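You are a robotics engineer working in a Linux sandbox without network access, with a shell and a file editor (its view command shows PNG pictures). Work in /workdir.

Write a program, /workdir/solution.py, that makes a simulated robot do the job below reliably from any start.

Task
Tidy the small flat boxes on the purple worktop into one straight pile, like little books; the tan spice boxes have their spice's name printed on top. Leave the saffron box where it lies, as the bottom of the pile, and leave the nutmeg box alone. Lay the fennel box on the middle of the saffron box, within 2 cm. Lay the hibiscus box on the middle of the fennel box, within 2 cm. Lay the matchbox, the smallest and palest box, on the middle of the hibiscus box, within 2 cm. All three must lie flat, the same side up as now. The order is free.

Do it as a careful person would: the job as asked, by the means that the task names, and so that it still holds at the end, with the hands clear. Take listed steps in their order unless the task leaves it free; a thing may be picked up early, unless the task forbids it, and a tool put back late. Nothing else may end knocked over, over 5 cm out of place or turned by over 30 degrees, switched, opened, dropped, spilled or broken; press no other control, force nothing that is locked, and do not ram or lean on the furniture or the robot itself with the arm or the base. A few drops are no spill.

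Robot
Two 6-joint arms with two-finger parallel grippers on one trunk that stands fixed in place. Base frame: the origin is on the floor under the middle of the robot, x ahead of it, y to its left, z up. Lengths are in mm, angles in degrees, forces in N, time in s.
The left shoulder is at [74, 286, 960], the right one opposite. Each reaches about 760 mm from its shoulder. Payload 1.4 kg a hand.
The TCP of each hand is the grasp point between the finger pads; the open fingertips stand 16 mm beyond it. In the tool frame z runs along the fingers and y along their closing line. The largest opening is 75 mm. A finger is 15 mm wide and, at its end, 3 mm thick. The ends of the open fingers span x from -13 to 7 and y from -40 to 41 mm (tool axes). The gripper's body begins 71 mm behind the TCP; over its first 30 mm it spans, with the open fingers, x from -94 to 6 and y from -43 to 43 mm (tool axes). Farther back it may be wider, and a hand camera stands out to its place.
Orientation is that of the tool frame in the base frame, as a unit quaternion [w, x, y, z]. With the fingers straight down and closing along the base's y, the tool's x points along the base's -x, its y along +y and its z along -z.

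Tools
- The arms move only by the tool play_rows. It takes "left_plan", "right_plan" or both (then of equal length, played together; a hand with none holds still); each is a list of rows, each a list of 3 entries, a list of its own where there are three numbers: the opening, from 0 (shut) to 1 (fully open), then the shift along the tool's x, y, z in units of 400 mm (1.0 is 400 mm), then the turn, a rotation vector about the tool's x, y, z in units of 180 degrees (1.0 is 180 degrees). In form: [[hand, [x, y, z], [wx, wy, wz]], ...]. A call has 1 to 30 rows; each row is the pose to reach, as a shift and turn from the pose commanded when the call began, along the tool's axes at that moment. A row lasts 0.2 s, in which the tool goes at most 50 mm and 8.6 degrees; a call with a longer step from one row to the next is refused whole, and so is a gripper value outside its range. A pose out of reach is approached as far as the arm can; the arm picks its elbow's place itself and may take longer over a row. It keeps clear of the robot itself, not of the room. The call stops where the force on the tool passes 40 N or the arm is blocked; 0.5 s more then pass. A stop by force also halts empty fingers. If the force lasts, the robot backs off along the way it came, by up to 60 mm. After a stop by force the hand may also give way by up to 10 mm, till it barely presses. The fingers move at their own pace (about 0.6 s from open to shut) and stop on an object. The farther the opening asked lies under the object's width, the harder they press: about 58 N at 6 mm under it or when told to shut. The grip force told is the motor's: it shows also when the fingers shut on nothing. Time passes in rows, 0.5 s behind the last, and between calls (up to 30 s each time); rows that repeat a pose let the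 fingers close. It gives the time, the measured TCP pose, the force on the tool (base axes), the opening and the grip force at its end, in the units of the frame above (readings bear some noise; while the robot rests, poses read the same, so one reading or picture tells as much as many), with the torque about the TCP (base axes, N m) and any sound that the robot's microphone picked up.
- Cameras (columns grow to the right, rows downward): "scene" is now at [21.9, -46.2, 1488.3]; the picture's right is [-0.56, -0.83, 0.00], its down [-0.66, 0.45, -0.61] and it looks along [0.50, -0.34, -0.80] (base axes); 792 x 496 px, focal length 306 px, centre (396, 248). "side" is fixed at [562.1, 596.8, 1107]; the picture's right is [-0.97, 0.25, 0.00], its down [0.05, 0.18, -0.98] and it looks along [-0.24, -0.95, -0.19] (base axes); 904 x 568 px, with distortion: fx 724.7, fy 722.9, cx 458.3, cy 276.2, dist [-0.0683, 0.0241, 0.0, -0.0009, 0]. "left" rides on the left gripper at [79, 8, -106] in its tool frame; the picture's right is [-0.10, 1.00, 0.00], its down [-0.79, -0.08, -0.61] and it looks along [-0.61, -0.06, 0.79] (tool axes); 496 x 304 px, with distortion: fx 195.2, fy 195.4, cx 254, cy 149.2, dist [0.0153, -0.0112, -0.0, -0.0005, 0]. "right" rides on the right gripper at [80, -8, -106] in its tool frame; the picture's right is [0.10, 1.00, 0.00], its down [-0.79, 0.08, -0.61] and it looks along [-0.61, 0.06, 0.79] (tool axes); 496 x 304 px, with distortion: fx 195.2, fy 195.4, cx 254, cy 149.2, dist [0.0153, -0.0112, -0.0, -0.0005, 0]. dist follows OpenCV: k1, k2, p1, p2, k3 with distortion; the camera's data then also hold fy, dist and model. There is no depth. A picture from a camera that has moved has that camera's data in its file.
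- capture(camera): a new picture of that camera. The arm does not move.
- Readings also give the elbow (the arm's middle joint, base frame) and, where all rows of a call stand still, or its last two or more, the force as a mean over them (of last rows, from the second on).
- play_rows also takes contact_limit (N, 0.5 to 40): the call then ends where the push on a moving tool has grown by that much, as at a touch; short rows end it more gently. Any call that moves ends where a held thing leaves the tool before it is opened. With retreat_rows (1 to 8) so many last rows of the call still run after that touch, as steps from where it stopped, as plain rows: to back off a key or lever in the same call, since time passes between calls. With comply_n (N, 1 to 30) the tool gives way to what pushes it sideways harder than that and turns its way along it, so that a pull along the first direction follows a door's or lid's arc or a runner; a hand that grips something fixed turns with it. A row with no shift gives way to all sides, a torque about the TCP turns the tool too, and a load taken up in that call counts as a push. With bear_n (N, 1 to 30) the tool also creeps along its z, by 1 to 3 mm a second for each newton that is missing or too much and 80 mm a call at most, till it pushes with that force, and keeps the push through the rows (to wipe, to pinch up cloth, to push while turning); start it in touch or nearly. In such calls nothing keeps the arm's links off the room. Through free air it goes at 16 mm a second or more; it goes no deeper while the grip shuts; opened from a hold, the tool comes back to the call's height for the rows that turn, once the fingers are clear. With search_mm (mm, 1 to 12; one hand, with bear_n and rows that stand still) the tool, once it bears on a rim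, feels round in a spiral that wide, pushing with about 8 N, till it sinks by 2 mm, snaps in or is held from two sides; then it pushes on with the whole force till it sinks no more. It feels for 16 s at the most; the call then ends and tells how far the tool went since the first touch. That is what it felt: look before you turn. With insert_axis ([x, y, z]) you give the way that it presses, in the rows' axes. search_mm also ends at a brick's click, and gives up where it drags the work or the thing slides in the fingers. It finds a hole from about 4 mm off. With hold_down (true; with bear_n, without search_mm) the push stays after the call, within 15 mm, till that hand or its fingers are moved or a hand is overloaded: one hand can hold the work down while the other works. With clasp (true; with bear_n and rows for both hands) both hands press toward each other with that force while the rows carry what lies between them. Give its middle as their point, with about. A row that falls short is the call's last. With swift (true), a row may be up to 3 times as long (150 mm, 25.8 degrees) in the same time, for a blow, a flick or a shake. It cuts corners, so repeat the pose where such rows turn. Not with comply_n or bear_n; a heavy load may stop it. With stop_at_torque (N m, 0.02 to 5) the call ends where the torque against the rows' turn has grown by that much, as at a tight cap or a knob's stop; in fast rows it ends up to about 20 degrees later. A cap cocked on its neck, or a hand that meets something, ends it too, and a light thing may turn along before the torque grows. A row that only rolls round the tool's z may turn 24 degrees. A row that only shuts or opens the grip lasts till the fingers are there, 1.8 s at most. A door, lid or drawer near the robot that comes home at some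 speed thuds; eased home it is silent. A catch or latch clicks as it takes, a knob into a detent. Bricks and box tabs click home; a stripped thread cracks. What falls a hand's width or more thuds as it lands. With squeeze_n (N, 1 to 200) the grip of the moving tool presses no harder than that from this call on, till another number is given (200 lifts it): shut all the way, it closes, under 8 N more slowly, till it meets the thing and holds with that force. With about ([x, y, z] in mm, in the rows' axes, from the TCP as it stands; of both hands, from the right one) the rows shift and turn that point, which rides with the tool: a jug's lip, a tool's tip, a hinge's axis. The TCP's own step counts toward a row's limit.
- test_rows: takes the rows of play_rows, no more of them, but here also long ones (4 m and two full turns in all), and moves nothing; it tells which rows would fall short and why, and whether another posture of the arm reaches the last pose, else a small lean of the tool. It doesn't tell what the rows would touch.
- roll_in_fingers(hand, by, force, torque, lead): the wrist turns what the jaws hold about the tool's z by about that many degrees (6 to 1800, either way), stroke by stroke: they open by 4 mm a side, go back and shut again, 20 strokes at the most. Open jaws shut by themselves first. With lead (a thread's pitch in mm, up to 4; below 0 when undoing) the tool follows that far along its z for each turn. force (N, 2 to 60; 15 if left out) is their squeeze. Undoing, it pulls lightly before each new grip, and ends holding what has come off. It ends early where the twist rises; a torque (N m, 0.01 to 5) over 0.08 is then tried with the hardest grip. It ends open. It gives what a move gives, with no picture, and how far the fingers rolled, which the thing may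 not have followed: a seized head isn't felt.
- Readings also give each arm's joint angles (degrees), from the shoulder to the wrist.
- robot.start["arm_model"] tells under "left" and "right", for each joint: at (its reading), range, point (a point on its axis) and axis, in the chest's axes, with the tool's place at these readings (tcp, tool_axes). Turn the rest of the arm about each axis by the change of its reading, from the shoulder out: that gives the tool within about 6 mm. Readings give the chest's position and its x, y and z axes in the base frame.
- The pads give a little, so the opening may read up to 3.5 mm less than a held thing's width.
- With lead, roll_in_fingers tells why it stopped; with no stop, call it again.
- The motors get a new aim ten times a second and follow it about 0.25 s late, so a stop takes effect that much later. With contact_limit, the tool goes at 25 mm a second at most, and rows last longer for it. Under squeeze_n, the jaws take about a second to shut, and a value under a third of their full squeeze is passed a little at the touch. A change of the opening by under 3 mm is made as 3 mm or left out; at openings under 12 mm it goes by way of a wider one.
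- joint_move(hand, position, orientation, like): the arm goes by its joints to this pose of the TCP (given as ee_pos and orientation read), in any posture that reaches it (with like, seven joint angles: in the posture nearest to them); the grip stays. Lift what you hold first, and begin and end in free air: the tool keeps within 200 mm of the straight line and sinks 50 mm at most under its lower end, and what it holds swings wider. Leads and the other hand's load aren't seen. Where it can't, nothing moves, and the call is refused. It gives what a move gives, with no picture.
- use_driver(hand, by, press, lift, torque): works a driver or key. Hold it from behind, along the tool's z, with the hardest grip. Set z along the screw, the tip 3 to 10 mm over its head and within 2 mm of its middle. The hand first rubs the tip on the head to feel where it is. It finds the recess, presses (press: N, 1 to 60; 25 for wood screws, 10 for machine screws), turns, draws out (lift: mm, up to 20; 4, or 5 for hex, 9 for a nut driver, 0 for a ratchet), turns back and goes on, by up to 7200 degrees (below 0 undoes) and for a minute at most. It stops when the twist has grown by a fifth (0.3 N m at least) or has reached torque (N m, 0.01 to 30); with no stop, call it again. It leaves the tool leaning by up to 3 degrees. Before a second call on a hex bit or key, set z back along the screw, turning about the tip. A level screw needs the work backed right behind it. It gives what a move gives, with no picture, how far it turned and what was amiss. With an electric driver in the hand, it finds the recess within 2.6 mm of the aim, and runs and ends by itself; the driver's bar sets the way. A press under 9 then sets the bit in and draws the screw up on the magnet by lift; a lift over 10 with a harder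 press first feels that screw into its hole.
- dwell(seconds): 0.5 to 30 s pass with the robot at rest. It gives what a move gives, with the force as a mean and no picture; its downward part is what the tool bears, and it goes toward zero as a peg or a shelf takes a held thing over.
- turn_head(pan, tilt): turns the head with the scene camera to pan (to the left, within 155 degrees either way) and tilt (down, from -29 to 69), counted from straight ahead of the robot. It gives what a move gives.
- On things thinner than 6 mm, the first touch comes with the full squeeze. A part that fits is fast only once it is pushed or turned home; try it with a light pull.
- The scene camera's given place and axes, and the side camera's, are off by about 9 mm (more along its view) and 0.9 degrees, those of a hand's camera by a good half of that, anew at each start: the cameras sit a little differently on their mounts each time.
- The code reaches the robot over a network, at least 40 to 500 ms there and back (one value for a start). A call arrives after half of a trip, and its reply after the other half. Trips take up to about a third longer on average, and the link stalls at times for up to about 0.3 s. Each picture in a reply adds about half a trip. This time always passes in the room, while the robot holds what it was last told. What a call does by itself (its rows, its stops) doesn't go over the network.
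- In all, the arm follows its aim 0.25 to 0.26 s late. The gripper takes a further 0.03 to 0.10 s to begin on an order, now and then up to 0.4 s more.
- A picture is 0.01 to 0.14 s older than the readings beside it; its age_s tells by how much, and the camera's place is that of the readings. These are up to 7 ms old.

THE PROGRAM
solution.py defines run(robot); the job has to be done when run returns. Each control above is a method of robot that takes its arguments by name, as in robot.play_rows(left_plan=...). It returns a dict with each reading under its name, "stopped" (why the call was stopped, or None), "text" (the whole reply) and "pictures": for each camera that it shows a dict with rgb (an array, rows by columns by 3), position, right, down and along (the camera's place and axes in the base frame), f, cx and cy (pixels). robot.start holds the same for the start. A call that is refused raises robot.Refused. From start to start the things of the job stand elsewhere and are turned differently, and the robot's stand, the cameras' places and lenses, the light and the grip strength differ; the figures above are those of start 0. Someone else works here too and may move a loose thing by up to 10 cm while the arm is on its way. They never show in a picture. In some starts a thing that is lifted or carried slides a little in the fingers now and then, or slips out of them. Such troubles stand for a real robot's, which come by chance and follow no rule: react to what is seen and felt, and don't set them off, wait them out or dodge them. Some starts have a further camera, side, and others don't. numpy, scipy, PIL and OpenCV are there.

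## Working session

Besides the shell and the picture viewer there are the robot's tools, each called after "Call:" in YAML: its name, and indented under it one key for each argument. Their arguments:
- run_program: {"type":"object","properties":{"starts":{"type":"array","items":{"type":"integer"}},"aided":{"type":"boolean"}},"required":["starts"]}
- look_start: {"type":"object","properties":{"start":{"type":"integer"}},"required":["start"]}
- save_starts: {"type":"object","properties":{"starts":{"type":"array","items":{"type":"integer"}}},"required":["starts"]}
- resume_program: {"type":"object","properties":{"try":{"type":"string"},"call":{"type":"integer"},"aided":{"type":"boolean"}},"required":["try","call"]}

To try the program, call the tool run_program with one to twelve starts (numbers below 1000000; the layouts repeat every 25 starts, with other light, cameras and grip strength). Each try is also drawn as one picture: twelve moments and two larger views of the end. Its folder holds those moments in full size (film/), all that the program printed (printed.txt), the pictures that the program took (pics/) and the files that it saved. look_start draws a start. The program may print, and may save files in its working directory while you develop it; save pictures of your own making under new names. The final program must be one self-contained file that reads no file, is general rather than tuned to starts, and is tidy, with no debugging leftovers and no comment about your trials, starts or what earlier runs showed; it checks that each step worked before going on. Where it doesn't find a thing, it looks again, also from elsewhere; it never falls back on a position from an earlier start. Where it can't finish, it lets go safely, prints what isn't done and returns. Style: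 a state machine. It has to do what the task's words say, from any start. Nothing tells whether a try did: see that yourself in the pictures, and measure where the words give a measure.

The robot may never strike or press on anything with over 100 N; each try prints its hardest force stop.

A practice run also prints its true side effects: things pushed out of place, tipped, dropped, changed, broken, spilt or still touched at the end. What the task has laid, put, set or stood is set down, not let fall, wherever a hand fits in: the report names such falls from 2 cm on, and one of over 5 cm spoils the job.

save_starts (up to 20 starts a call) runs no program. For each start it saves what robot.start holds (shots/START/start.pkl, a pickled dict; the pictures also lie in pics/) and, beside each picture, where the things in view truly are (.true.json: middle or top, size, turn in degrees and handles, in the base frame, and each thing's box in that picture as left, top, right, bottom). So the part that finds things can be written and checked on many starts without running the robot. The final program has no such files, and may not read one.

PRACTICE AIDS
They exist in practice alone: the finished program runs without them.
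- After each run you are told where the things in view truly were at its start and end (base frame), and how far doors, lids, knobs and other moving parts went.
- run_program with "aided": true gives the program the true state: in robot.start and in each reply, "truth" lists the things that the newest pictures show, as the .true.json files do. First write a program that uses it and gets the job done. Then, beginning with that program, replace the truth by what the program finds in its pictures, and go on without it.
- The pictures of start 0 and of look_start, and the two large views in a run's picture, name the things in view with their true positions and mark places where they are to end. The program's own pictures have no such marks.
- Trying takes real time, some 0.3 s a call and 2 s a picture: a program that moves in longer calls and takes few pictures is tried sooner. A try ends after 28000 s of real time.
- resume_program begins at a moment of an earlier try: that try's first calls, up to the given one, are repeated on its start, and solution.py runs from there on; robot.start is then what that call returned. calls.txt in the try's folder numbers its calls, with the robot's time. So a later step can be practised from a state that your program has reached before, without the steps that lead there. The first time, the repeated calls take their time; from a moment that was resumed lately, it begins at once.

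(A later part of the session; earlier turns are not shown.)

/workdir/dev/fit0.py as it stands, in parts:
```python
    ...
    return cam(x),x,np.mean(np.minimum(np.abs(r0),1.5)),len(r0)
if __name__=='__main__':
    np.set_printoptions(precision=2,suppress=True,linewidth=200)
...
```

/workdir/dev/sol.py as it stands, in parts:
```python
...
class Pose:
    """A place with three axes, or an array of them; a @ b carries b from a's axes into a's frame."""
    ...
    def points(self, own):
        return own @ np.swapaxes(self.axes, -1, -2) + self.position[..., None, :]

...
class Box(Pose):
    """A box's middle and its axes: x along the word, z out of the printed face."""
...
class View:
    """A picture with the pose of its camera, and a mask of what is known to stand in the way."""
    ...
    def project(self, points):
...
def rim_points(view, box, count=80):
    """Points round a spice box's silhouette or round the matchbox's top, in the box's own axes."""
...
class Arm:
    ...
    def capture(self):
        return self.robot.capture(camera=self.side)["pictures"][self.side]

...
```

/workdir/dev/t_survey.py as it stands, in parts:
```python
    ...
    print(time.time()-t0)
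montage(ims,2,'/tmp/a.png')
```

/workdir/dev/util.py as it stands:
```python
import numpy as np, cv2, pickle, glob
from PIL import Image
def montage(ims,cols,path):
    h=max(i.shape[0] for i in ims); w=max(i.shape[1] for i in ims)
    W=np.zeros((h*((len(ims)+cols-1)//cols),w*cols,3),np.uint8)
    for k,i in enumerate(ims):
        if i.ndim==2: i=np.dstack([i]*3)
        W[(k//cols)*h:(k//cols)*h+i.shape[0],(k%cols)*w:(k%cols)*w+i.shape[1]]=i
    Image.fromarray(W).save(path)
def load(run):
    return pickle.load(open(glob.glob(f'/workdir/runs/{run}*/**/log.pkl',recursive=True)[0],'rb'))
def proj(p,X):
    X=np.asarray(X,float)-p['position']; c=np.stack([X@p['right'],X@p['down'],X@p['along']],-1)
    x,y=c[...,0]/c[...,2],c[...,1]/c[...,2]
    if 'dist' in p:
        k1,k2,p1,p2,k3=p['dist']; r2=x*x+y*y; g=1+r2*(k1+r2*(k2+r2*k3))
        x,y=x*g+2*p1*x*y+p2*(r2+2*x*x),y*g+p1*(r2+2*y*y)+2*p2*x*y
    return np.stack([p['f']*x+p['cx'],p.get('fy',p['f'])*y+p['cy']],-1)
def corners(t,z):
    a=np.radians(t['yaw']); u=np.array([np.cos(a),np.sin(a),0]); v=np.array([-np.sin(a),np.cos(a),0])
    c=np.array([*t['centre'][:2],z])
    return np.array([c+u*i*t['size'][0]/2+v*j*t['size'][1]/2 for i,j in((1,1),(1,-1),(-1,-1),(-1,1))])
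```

```bash
cd /workdir; head -190 runs/007_start4/printed.txt | cut -c1-230
```

```text
== survey t=0
      3 t4 l n16 hand [251.2 441.3 997.4] [30.1 -0.1  0.3] lag [ 1.2  1.3 -2.6] [0.2 0.2 0.1] m [ 17.2 153.6] w 75.0 F [3.6, 2.0, 1.0] 
      4 t7 r n10 hand [ 250.8 -440.5  998.4] [-30.2  -0.2  -0.1] lag [ 0.8 -0.5 -1.6] [ 0.1  0.2 -0.2] m [ 18.1 210.6] w 75.0 F [1.4, -0.9, -0.3] 
   saffron box [ 492.7 -100.8  833. ] -69.0 0.75
   fennel box [ 451.2 -239.2  833. ] -89.8 0.8
   hibiscus box [501.6   5.2 833. ] -90.1 0.74
   matchbox [416.9   0.2 832. ] 0.1 0.84
   nutmeg box [654.7 -95.2 833. ] -89.8 0.82
== choose t=8.1
  PLAN fennel box right cost 1.8 w 60.0 pick [ 451.2 -239.2  843. ] [-89.8  -0.    0. ] in box [ 0.  0. 10.] [-0. -0.  0.] -> saffron box [ 492.7 -100.8  849. ] -69
== approach t=8.1
      7 t14 r n14 hand [ 452.  -237.5  895.5] [-89.4  -0.2   0.8] lag [1.6 1.2 5.9] [ 0.2 -0.6  0.3] m [18.8 51.5] w 75.0 F [0.6, -0.1, 2.5] 
      find fenn pic 7 score 0.99 in tool [  8.2 -12.8  63.2] vs expected [-10.1 -10.6  -0.9] yaw -2.9 tilt 1.4
      corr [ 9.5 -8.8  1.3] [-0.6 -1.4  2.9] hand [ 462.1 -245.9  896.8] [-86.5   0.7   2.2] mount [ 4.6  1.6 -0. ]
      find saff pic 7 NONE r=45
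  PLAN fennel box right cost 0.2 w 60.0 pick [ 451.2 -239.2  843. ] [-89.8  -0.    0. ] in box [ 0.  0. 10.] [-0. -0.  0.] -> saffron box [ 492.7 -100.8  849. ] -69
== grip t=14.3
      9 t16 r n 1 hand [ 461.4 -246.3  896.7] [-86.4   0.5   2.2] lag [1.5 1.2 5.8] [ 0.2 -0.6  0.3] m [54.6 51.5] w 75.0 F [-0.3, -0.7, 1.9] 
     10 t18 r n 3 hand [ 451.9 -242.2  876.7] [-90.    0.4   0. ] lag [ 2.1 -1.8  4.5] [-0.2 -0.6  0.1] m [55.6 43. ] w 75.0 F [4.1, 0.0, 1.9] 
     11 t19 r n 3 hand [ 451.3 -239.4  863.8] [-90.    0.3   0.1] lag [ 2.1 -2.   5.2] [-0.4 -0.7 -0.1] m [60.3 42.8] w 75.0 F [-0.1, 0.2, 1.4] 
      find fenn pic 11 score 0.98 in tool [ 0.3 -1.4 30.8] vs expected [-0.3 -0.6 -0. ] yaw 0.0 tilt 0.0
      corr [10.  -8.8  1.3] [-1.  -1.6  2.9] hand [ 452.5 -239.   863.8] [-90.    0.8   0.3] mount [ 4.6  1.6 -0. ]
     13 t21 r n 5 hand [ 451.3 -238.2  843.3] [-89.7  -0.3   0. ] lag [ 2.8 -0.6  5.5] [-0.2 -0.7  0.1] m [65.4 42.9] w 75.0 F [0.5, 0.6, 1.9] 
      find fenn pic 13 score 0.98 in tool [-3.1 -0.3 10.2] vs expected [1.9 0.4 0. ] yaw -0.2 tilt 0.0
      corr [ 9.5 -6.9  1.3] [-1.1 -1.6  3.1] hand [ 451.5 -236.1  843.2] [-89.5  -0.2  -0. ] mount [ 4.6  1.6 -0. ]
     15 t23 r n 1 hand [ 450.6 -235.7  841.8] [-89.5  -0.3   0. ] lag [ 2.6 -0.   4. ] [-0.2 -0.7  0.1] m [72.7 44. ] w 58.9 F [-3.5, -1.1, 1.1] 
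== lift t=22.9
     16 t24 r n 3 hand [ 444.1 -236.1  861. ] [-89.5  -0.1  -2. ] lag [-3.9 -0.4 -6.8] [-0.3  1.3  0.2] m [60.8 44. ] w 58.9 F [-0.5, 0.5, -2.4] 
     17 t25 r n 3 hand [ 450.8 -235.2  871.5] [-89.7  -0.4  -0.1] lag [-3.7  0.1 -7.1] [-0.2  1.4  0. ] m [60.9 43.7] w 58.9 F [-0.7, -0.5, -1.4] 
      find fenn pic 17 score 0.96 in tool [-3.4 -0.1  9. ] vs expected [-0.1 -0.7 -0.2] yaw -0.1 tilt 0.0
== carry t=25.3
     19 t28 r n 7 hand [ 393.5 -158.2  887.3] [-69.3  -0.4   1.1] lag [ 3.  -0.3 -2.7] [-0.3  0.5 -0.6] m [58.7 43.7] w 58.9 F [1.0, -0.3, 0.0] 
== aim t=27.6
      find fenn pic 19 score 0.98 in tool [-3.4 -0.   9. ] vs expected [ 0.  0. -0.] yaw 0.1 tilt 0.0
      find saff pic 19 score 0.98 in tool [ 20.3 109.4  55.4] vs expected [-2.4 -2.   0.8] yaw 0.3 tilt 0.0
      corr [11.7 -7.7  0.4] [-1.4 -1.8  2.8] hand [ 396.4 -158.6  886.2] [-69.4  -0.    1.2] mount [ 4.6  1.6 -0. ]
     21 t30 r n 8 hand [ 486.6 -100.2  885.9] [-68.   -0.4   1. ] lag [-1.2 -2.4  2.9] [-0.3 -0.6  0.2] m [33.2 53.3] w 58.9 F [-4.3, -2.6, -0.9] 
== set_down t=30.0
      find fenn pic 21 score 0.98 in tool [-3.6 -0.   9.2] vs expected [ 0.2  0.  -0.2] yaw -0.1 tilt 0.0
     23 t32 r n 3 hand [490.9 -97.1 873.1] [-68.9  -1.1  -0.1] lag [-1.3 -1.5  3.6] [-0.1 -0.3 -0. ] m [33.3 52.2] w 58.9 F [-5.8, -1.6, -0.5] 
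     24 t32 r n 1 hand [493.8 -95.4 871.7] [-68.7  -1.    0.5] lag [1.1 0.6 7. ] [ 0.4 -0.7 -0.1] m [35.4 52.5] w 58.9 F [-0.5, -0.4, 1.2] 
     25 t33 r n 2 hand [491.1 -97.  863.9] [-68.7  -0.8  -0.2] lag [0.8 1.1 4.6] [ 0.4 -0.6 -0.2] m [36.1 52.7] w 58.9 F [-2.7, -1.3, 1.3] 
     26 t34 r n 2 hand [491.1 -97.4 860.3] [-68.8  -0.9  -0.1] lag [0.8 0.7 6.6] [ 0.4 -0.6 -0.3] m [37.8 52.8] w 58.9 F [1.6, 0.5, 1.7] 
     27 t35 r n 1 hand [491.7 -97.3 858.4] [-68.8  -0.8  -0. ] lag [1.4 0.8 8.7] [ 0.4 -0.7 -0.3] m [40.5 52.8] w 58.9 F [4.9, 0.8, 4.0] 
     28 t36 r n 1 hand [491.4 -96.8 857.6] [-68.8  -0.8  -0. ] lag [ 1.1  1.3 11.9] [ 0.4 -0.7 -0.3] m [42.  52.8] w 59.1 F [-1.2, -0.5, 4.4] 
     29 t37 r n 2 hand [491.5 -97.2 858.2] [-68.7  -0.9  -0.1] lag [1.2 0.9 5.2] [ 0.5 -0.6 -0.2] m [39.2 52.8] w 58.9 F [0.4, 0.4, 0.9] 
== release t=36.9
     30 t38 r n 1 hand [491.6 -97.5 858. ] [-68.8  -0.7  -0.1] lag [1.3 0.6 5. ] [ 0.3 -0.6 -0.3] m [39.2 52.8] w 75.0 F [-3.3, -1.4, 0.3] 
     31 t40 r n 5 hand [489.3 -98.3 893.8] [-68.8  -0.8  -1.4] lag [-1.  -0.2 -4.2] [-0.1  0.6 -0.2] m [20.2 52.8] w 75.0 F [-2.8, -0.7, -2.8] 
     32 t40 r n 2 hand [491.3 -97.9 899.6] [-68.7  -0.8  -0.8] lag [-1.3 -0.6 -7.6] [-0.3  1.3 -0.1] m [20.1 52.5] w 75.0 F [-5.0, -1.0, -3.3] 
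     33 t41 r n 1 hand [491.4 -97.7 899.8] [-68.7  -0.8  -0.7] lag [-1.2 -0.4 -7.4] [-0.2  1.2 -0.1] m [20.1 52.5] w 75.0 F [-0.3, 0.2, -1.2] 
== check t=41.4
      find fenn pic 33 score 0.99 in tool [-3.1  1.1 49.1] vs expected [-1.1  1.   1.6] yaw -0.0 tilt 0.0
The fennel box lies 1 mm from the middle of the saffron box.
== survey t=41.4
     35 t46 r n20 hand [ 253.  -440.3 1007.1] [-30.2   1.2   0.9] lag [ 2.4 -0.2 -0.4] [-0.2 -0.2 -0.3] m [ 6.9 52.5] w 75.0 F [2.8, -1.2, 1.0] 
   fennel box [492.7 -97.7 849. ] -68.9 0.73
   hibiscus box [501.4   5.2 833. ] -90.1 0.74
   matchbox [416.9   0.3 832. ] 0.1 0.84
   nutmeg box [654.7 -95.1 833. ] -90.0 0.83
== choose t=47.3
  overhang 5.3
  PLAN hibiscus box right cost 5.6 w 60.0 pick [501.4  -7.6 844.2] [89.9 25.   0. ] in box [12.8  0.  11.2] [180.  25.   0.] -> fennel box [492.7 -97.7 865. ] -69
== approach t=47.3
     38 t55 r n25 hand [499.7  -8.4 890.1] [89.7 24.8  0.2] lag [ 0.6 -1.1  0.5] [-0.4  0.  -0.4] m [  5.3 130.9] w 75.0 F [3.4, 1.4, 1.0] 
      find hibi pic 38 score 0.97 in tool [16.6  1.2 54.1] vs expected [ 6.8 -3.   0.5] yaw 1.0 tilt 0.0
      corr [13.5 -1.2 -0.1] [-1.1 -2.8  1.7] hand [501.6  -2.8 889. ] [88.8 25.2 -0.9] mount [4.4 1.4 0.1]
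      find fenn pic 38 NONE r=45
      find matc pic 38 NONE r=45
  PLAN hibiscus box right cost 2.6 w 60.0 pick [501.4  -7.6 844.2] [89.9 25.   0. ] in box [12.8  0.  11.2] [180.  25.   0.] -> fennel box [492.7 -97.7 865. ] -69
== grip t=55.3
     40 t57 r n 1 hand [501.4  -2.  889.6] [88.7 25.1 -0.8] lag [ 0.5 -1.2  0.5] [-0.4  0.  -0.4] m [ 17.8 130.9] w 75.0 F [3.6, 2.7, 1.3] 
     41 t58 r n 2 hand [501.9  -3.9 884.3] [90.4 25.5 -0.8] lag [1.  2.5 5.6] [ 0.1 -0.8 -0. ] m [ 18.6 127. ] w 75.0 F [-2.8, -0.8, 0.2] 
     42 t60 r n 5 hand [501.5  -8.  865.4] [90.  25.1  0. ] lag [1.1 2.  6.9] [ 0.2 -0.7 -0. ] m [ 19.8 127. ] w 75.0 F [0.4, 0.4, 1.4] 
      find hibi pic 42 score 0.96 in tool [ 2.  -0.9 35.1] vs expected [ 1.1  0.9 -0.5] yaw -0.3 tilt 0.0
      corr [12.6 -0.2  0.4] [-1.  -2.8  2. ] hand [500.7  -8.  865.6] [90.3 25.2  0.1] mount [4.4 1.4 0.1]
     44 t62 r n 5 hand [501.5  -6.8 845.6] [90.1 25.1  0.1] lag [1.2 1.8 8. ] [ 0.5 -0.6  0.2] m [ 24.5 127.2] w 75.0 F [-0.2, 1.0, 1.8] 
      find hibi pic 44 score 0.93 in tool [-6.7  0.4 17.2] vs expected [-0.6 -0.1 -0.5] yaw 0.1 tilt 0.0
      corr [12.6 -0.8  0.9] [-1.  -2.9  1.9] hand [501.8  -8.2 845.7] [89.9 25.2 -0. ] mount [4.4 1.4 0.1]
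     46 t64 r n 1 hand [501.3  -6.9 843.7] [89.9 25.2 -0. ] lag [1.  2.3 5.6] [ 0.6 -0.6  0.1] m [ 29.1 128.1] w 58.9 F [-5.9, -3.1, 1.6] 
== lift t=63.9
     47 t65 r n 3 hand [497.7 -10.  862.6] [89.8 24.5  1.2] lag [-2.6 -0.8 -5.5] [-0.1  0.6  0.1] m [ 21.  128.1] w 58.9 F [-11.0, -5.4, -1.9] 
     48 t66 r n 3 hand [504.   -5.5 881.7] [89.9 25.4 -0.5] lag [0.1 0.6 2.5] [0.1 0.1 0.1] m [ 18.7 128.1] w 58.9 F [5.5, 2.8, 1.5] 
      find hibi pic 48 score 0.92 in tool [-8.1  0.1 15.7] vs expected [-1.9 -0.2 -0. ] yaw -0.4 tilt 0.0
== carry t=66.4
     50 t69 r n 7 hand [568.4 -62.9 902.5] [111.1  24.6 -13.3] lag [-1.5  0.3  3.2] [-0.4 -0.2 -0.2] m [ 4.5 62.6] w 58.9 F [-5.1, -2.2, -1.3] 
== aim t=68.6
      find hibi pic 50 NONE r=25
AIM: the hibiscus box is not in the grip as it was
== recover t=68.6
     52 t70 r n 2 hand [566.6 -64.2 908.1] [111.   24.6 -13.1] lag [-1.2 -0.1 -6.2] [-0.7  0.6 -0.3] m [ 4.3 62.6] w 58.9 F [-2.7, -1.1, -2.0] 
     53 t71 r n 2 hand [566.5 -64.1 917.6] [111.4  24.8 -14.2] lag [-1.4  0.6 -6. ] [-0.5  0.4 -0. ] m [ 4.4 62.2] w 58.9 F [4.5, 2.3, -0.4] 
== carry t=70.9
     54 t73 r n 8 hand [502.5 -10.8 868.8] [90.3 25.3  0.3] lag [-0.4 -1.4 -5.9] [-0.4  0.7  0. ] m [ 5.3 65.2] w 58.9 F [7.7, 4.5, 0.9] 
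== set_down t=73.1
      find hibi pic 54 score 0.91 in tool [-7.9  0.  15.5] vs expected [0.2 0.1 0.1] yaw -0.2 tilt 0.0
     56 t74 r n 3 hand [503.   -7.8 861.8] [90.3 25.4 -0.1] lag [ 0.9 -1.2 -2.1] [-0.3  0.4  0.1] m [ 22.7 126.7] w 58.9 F [7.5, 2.7, 1.3] 
     57 t76 r n 2 hand [500.1  -9.2 850.1] [90.4 25.2  0.4] lag [-0.5 -1.8 -5.6] [-0.3  0.6  0.1] m [ 26.5 127.1] w 58.9 F [3.4, 0.5, 0.0] 
     58 t76 r n 1 hand [500.1  -9.1 850.2] [90.4 25.2  0.4] lag [-2.  -2.3 -7.1] [-0.4  0.8  0.1] m [ 26.8 127.1] w 58.9 F [-3.7, -2.9, -2.5] 
     59 t77 r n 2 hand [502.7  -7.7 850.6] [90.4 25.6 -0.2] lag [ 0.6 -0.9 -0.1] [-0.   0.2  0.1] m [ 27.7 127.1] w 58.9 F [2.4, 1.7, 0.5] 
     60 t78 r n 2 hand [500.6  -9.1 850.6] [90.3 25.3  0.3] lag [-1.5 -2.3 -7.1] [-0.4  0.7  0.1] m [ 26.7 127.1] w 58.9 F [-7.0, -3.3, -3.1] 
== release t=78.4
     61 t79 r n 1 hand [501.4  -8.4 851.2] [90.4 25.5  0.1] lag [-0.7 -1.6 -6.5] [-0.2  0.6  0.1] m [ 26.7 127.1] w 74.8 F [4.9, 2.6, -0.4] 
     62 t81 r n 5 hand [502.3  -8.1 901.3] [90.5 25.6 -0.2] lag [ 0.2 -1.3 -1.4] [-0.   0.2  0.2] m [ 12.3 127.1] w 74.8 F [-6.3, -3.7, -2.3] 
     63 t82 r n 1 hand [502.3  -8.  901.5] [90.4 25.6 -0.4] lag [ 0.2 -1.2 -1.2] [-0.   0.   0.1] m [ 12.3 127.1] w 74.8 F [-4.1, -2.3, -2.7] 
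== survey t=81.8
     64 t87 r n24 hand [ 251.7 -438.9 1000.1] [-29.8   0.4   0.2] lag [ 2.  -0.1 -1. ] [-0.1 -0.4  0.3] m [  6.7 127.1] w 74.8 F [-1.4, 0.7, -0.9] 
   fennel box [492.7 -97.5 849. ] -68.9 0.72
   hibiscus box [502.2   1.9 833. ] -89.7 0.75
   matchbox [416.8   0.3 832. ] 0.2 0.85
   nutmeg box [654.5 -94.9 833. ] -89.6 0.83
== choose t=88.3
  overhang 5.3
  PLAN hibiscus box right cost 6.2 w 60.0 pick [501.9 -10.8 844.2] [87.3 25.   0. ] in box [12.8 -0.4 11.2] [177.  25.  -0.] -> fennel box [492.7 -97.5 865. ] -69
== approach t=88.3
     67 t96 r n24 hand [499.6 -12.8 885.3] [86.7 24.3  1. ] lag [-0.3 -2.1 -4.8] [-0.7  0.7 -0.2] m [  4.5 133.6] w 74.8 F [5.9, 3.3, 1.1] 
      find hibi pic 67 score 0.97 in tool [ 6.  -1.5 52.6] vs expected [-0.3 -0.8  1.5] yaw -0.6 tilt 0.0
      corr [13.7 -1.  -0.5] [-1.2 -2.7  2.4] hand [500.8 -14.1 883.5] [87.3 24.2  1.1] mount [4.8 2.6 0.2]
      find fenn pic 67 score 0.98 in tool [89.3  4.4 -1.7] vs expected [-1.7 -0.1 -0.4] yaw -0.6 tilt 0.0
      find matc pic 67 NONE r=45
  PLAN hibiscus box right cost 2.3 w 60.0 pick [501.8  -4.8 844.2] [87.3 25.   0. ] in box [ 6.8 -0.4 11.2] [177.  25.  -0.] -> fennel box [491.8 -95.9 864.6] -69
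== grip t=96.0
     69 t98 r n 1 hand [500.7 -12.9 883.9] [87.2 24.1  1.1] lag [-0.3 -2.  -4.8] [-0.7  0.7 -0.2] m [ 19.  133.6] w 74.8 F [4.4, 3.5, 0.3] 
     70 t99 r n 1 hand [502.4  -6.7 877.5] [87.4 25.1  0. ] lag [ 0.3 -3.9 -6.5] [-0.6  0.7 -0.2] m [ 22.2 135.1] w 74.8 F [13.1, 6.0, 2.3] 
     71 t100 r n 3 hand [501.8  -4.3 866. ] [87.6 25.3 -0.2] lag [ 0.2 -3.3 -4.6] [-0.3  0.4 -0. ] m [ 23.1 135.2] w 74.8 F [5.2, 1.9, -0.2] 
      find hibi pic 71 score 0.95 in tool [ 6.4  1.2 33.5] vs expected [-1.6 -0.8 -0.4] yaw 0.1 tilt 0.0
      corr [14.4 -2.5 -0. ] [-1.3 -2.7  2.2] hand [502.8  -6.6 866.1] [87.4 25.3 -0.3] mount [4.8 2.6 0.2]
     73 t102 r n 5 hand [504.   -1.3 856.4] [87.5 25.7 -0.9] lag [ 2.7 -0.6  7.2] [ 0.4 -0.6  0.1] m [ 26.3 135.6] w 74.8 F [-3.4, -2.3, 1.3] 
      find hibi pic 73 score 0.94 in tool [ 6.8  2.7 23.2] vs expected [ 0.1 -0.1 -0.6] yaw -0.2 tilt 0.0
      corr [14.5 -2.4  0.6] [-1.3 -2.7  2.3] hand [504.3  -2.1 856.8] [87.6 25.7 -1. ] mount [4.8 2.6 0.2]
     75 t103 r n 3 hand [500.4  -3.5 843.7] [87.1 24.8  0. ] lag [ 1.4 -0.2  6.6] [ 0.2 -0.5 -0.1] m [ 31.  136.2] w 74.8 F [1.7, 0.6, 2.2] 
      find hibi pic 75 score 0.93 in tool [-1.5 -1.5 12.1] vs expected [-0.1  0.2  0.1] yaw -0.2 tilt 0.0
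      corr [14.4 -2.6  0.5] [-1.2 -2.9  2.4] hand [500.4  -4.5 843.3] [87.3 24.9 -0. ] mount [4.8 2.6 0.2]
     77 t105 r n 1 hand [500.5  -3.2 843.6] [87.2 25.  -0.1] lag [1.6 0.3 6.6] [ 0.4 -0.5 -0.1] m [ 32.3 136.5] w 59.3 F [-2.2, -0.9, 0.9] 
== lift t=105.3
     78 t107 r n 3 hand [496.3  -5.2 859.5] [87.1 24.2  1. ] lag [-2.6 -1.7 -7.5] [-0.4  0.7 -0. ] m [ 24.2 136.5] w 59.3 F [-0.1, -0.4, -1.4] 
     79 t108 r n 3 hand [500.6  -3.3 874.9] [87.2 24.9 -0. ] lag [-2.5 -1.8 -6.2] [-0.5  0.7 -0. ] m [ 21.3 136.4] w 59.3 F [-4.2, -2.6, -2.7] 
      find hibi pic 79 score 0.90 in tool [-1.7  0.3 12.6] vs expected [-1.7 -1.7 -0.1] yaw -1.0 tilt 0.0
== carry t=107.8
     81 t111 r n 8 hand [566.2 -54.2 907.9] [108.5  25.7 -12.9] lag [0. 0. 0.] [0. 0. 0.] m [ 4.7 72.1] w 32.4 F [-10.9, -3.4, -3.3] stopped in row 8 (right hand): the held thing left the tool; the commanded pose is now the measur
CARRY: the right arm was stopped: stopped in row 8 (right hand): the held thing left the tool; the commanded pose is now the measured one
== recover t=111.4
     82 t112 r n 1 hand [566.4 -54.1 908.1] [108.5  25.8 -13. ] lag [0.2 0.1 0.2] [ 0.1 -0.1 -0. ] m [ 5.5 72.4] w 44.4 F [1.0, 0.0, 0.4] 
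     83 t114 r n 3 hand [561.1 -56.6 925.5] [108.6  25.8 -13.4] lag [-1.  -0.6 -9.3] [-0.3  0.9  0.1] m [ 4.3 72.4] w 44.4 F [9.4, 3.3, 1.5] 
     84 t115 r n 2 hand [562.8 -55.9 937.2] [108.6  25.9 -14.5] lag [-0.4 -0.6 -7.1] [-0.4  0.8  0.1] m [ 4.8 72.5] w 44.4 F [10.3, 4.0, 1.8] 
     85 t116 r n 1 hand [562.7 -56.3 936.5] [108.6  25.9 -14.7] lag [-0.5 -1.  -7.8] [-0.3  0.7  0.1] m [ 4.8 72.7] w 75.0 F [6.0, 2.2, 1.2] 
== survey t=115.7
     85 t116 r n23 hand [548.3 -53.7 936. ] [108.6  25.9 -14.7] lag [-0.5 -1.  -7.8] [-0.3  0.7  0.1] m [ 5.7 73.4] w 75.0 F [6.0, 2.2, 1.2] 
SURVEY: row 10 steps farther than a row can; nothing moved
== recover t=115.7
== survey t=115.7
     85 t116 r n23 hand [548.3 -53.7 936. ] [108.6  25.9 -14.7] lag [-0.5 -1.  -7.8] [-0.3  0.7  0.1] m [ 5.7 73.4] w 75.0 F [6.0, 2.2, 1.2] 
SURVEY: row 10 steps farther than a row can; nothing moved
== recover t=115.7
== survey t=115.7
     85 t116 r n23 hand [548.3 -53.7 936. ] [108.6  25.9 -14.7] lag [-0.5 -1.  -7.8] [-0.3  0.7  0.1] m [ 5.7 73.4] w 75.0 F [6.0, 2.2, 1.2] 
SURVEY: row 10 steps farther than a row can; nothing moved
== recover t=115.7
== survey t=115.7
     85 t116 r n23 hand [548.3 -53.7 936. ] [108.6  25.9 -14.7] lag [-0.5 -1.  -7.8] [-0.3  0.7  0.1] m [ 5.7 73.4] w 75.0 F [6.0, 2.2, 1.2] 
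SURVEY: row 10 steps farther than a row can; nothing moved
== recover t=115.7
== survey t=115.7
     85 t116 r n23 hand [548.3 -53.7 936. ] [108.6  25.9 -14.7] lag [-0.5 -1.  -7.8] [-0.3  0.7  0.1] m [ 5.7 73.4] w 75.0 F [6.0, 2.2, 1.2] 
SURVEY: row 10 steps farther than a row can; nothing moved
== recover t=115.7
== survey t=115.7
     85 t116 r n23 hand [548.3 -53.7 936. ] [108.6  25.9 -14.7] lag [-0.5 -1.  -7.8] [-0.3  0.7  0.1] m [ 5.7 73.4] w 75.0 F [6.0, 2.2, 1.2] 
SURVEY: row 10 steps farther than a row can; nothing moved
== recover t=115.7
== survey t=115.7
     85 t116 r n23 hand [548.3 -53.7 936. ] [108.6  25.9 -14.7] lag [-0.5 -1.  -7.8] [-0.3  0.7  0.1] m [ 5.7 73.4] w 75.0 F [6.0, 2.2, 1.2] 
SURVEY: row 10 steps farther than a row can; nothing moved
== recover t=115.7
== survey t=115.7
     85 t116 r n23 hand [548.3 -53.7 936. ] [108.6  25.9 -14.7] lag [-0.5 -1.  -7.8] [-0.3  0.7  0.1] m [ 5.7 73.4] w 75.0 F [6.0, 2.2, 1.2] 
SURVEY: row 10 steps farther than a row can; nothing moved
== recover t=115.7
== survey t=115.7
     85 t116 r n23 hand [548.3 -53.7 936. ] [108.6  25.9 -14.7] lag [-0.5 -1.  -7.8] [-0.3  0.7  0.1] m [ 5.7 73.4] w 75.0 F [6.0, 2.2, 1.2] 
SURVEY: row 10 steps farther than a row can; nothing moved
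== recover t=115.7
== survey t=115.7
     85 t116 r n23 hand [548.3 -53.7 936. ] [108.6  25.9 -14.7] lag [-0.5 -1.  -7.8] [-0.3  0.7  0.1] m [ 5.7 73.4] w 75.0 F [6.0, 2.2, 1.2] 
SURVEY: row 10 steps farther than a row can; nothing moved
== recover t=115.7
== survey t=115.7
     85 t116 r n23 hand [548.3 -53.7 936. ] [108.6  25.9 -14.7] lag [-0.5 -1.  -7.8] [-0.3  0.7  0.1] m [ 5.7 73.4] w 75.0 F [6.0, 2.2, 1.2] 
SURVEY: row 10 steps farther than a row can; nothing moved
== give_up t=115.7
```

View /workdir/runs/007_start4/film.png

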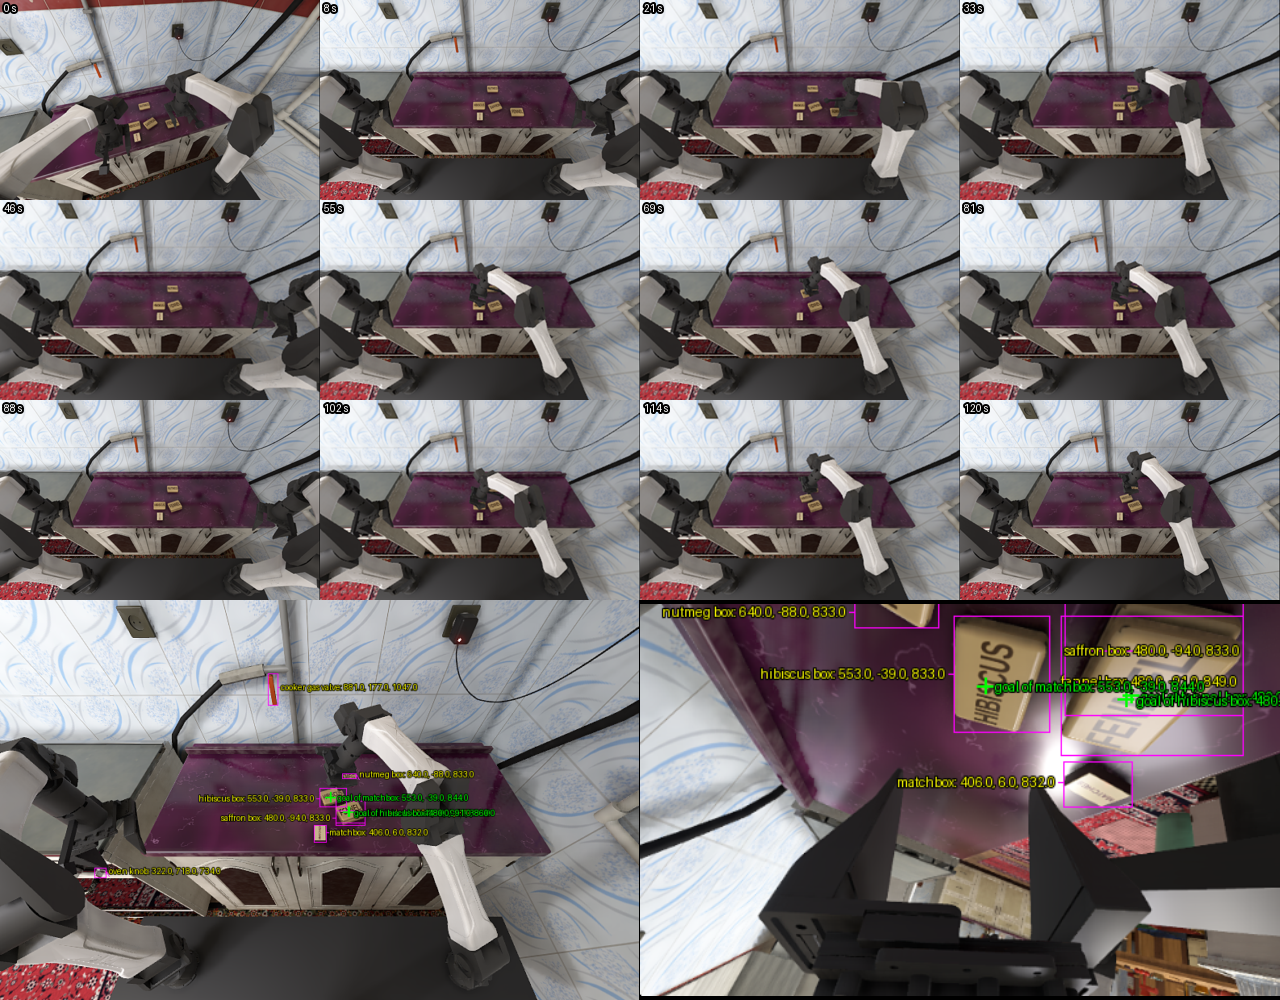

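```bash
cd /workdir/dev; cat > show.py <<'EOF'
import sys
from util import *
from sol import *
def overlay(L,F,k,z=1.5):
    p=list(L[k][2]['pictures'].values())[0]
    im=cv2.resize(p['rgb'],None,fx=z,fy=z,interpolation=cv2.INTER_CUBIC)
    for pic,state,name,near,rad,res,cam,clear in F:
        if pic!=k: continue
        v=View(p,Pose(*cam))
        for b,col in ((near,(0,120,255)),(res,(0,255,0))):
            if b is None or (col[1]==120 and res): continue
            B=Box(b[0],b[1],name); u=v.project(B.points(rim_points(v,B)))
            cv2.polylines(im,[np.round(((u+.5)*z-.5)*8).astype(np.int32)],True,col,1,cv2.LINE_AA,3)
    cv2.putText(im,f'{k} {L[k][1]}',(4,im.shape[0]-8),0,.6,(255,255,0),2)
    return im
if __name__=='__main__':
    st,L,F=load(sys.argv[1])
    ks=[int(a) for a in sys.argv[2:]] or [k for k,l in enumerate(L) if l[0]=='capture' and l[1] not in('','survey')]
    z=1.5 if len(ks)<=4 else 1 if len(ks)<=12 else .75
    montage([overlay(L,F,k,z) for k in ks],2 if len(ks)<=4 else 3 if len(ks)<=12 else 4,'/tmp/a.png')
EOF
python3 show.py 007_start4 7 13 17 19 21 38 44 48 50 54 67 79
```

```text
(no output)
```

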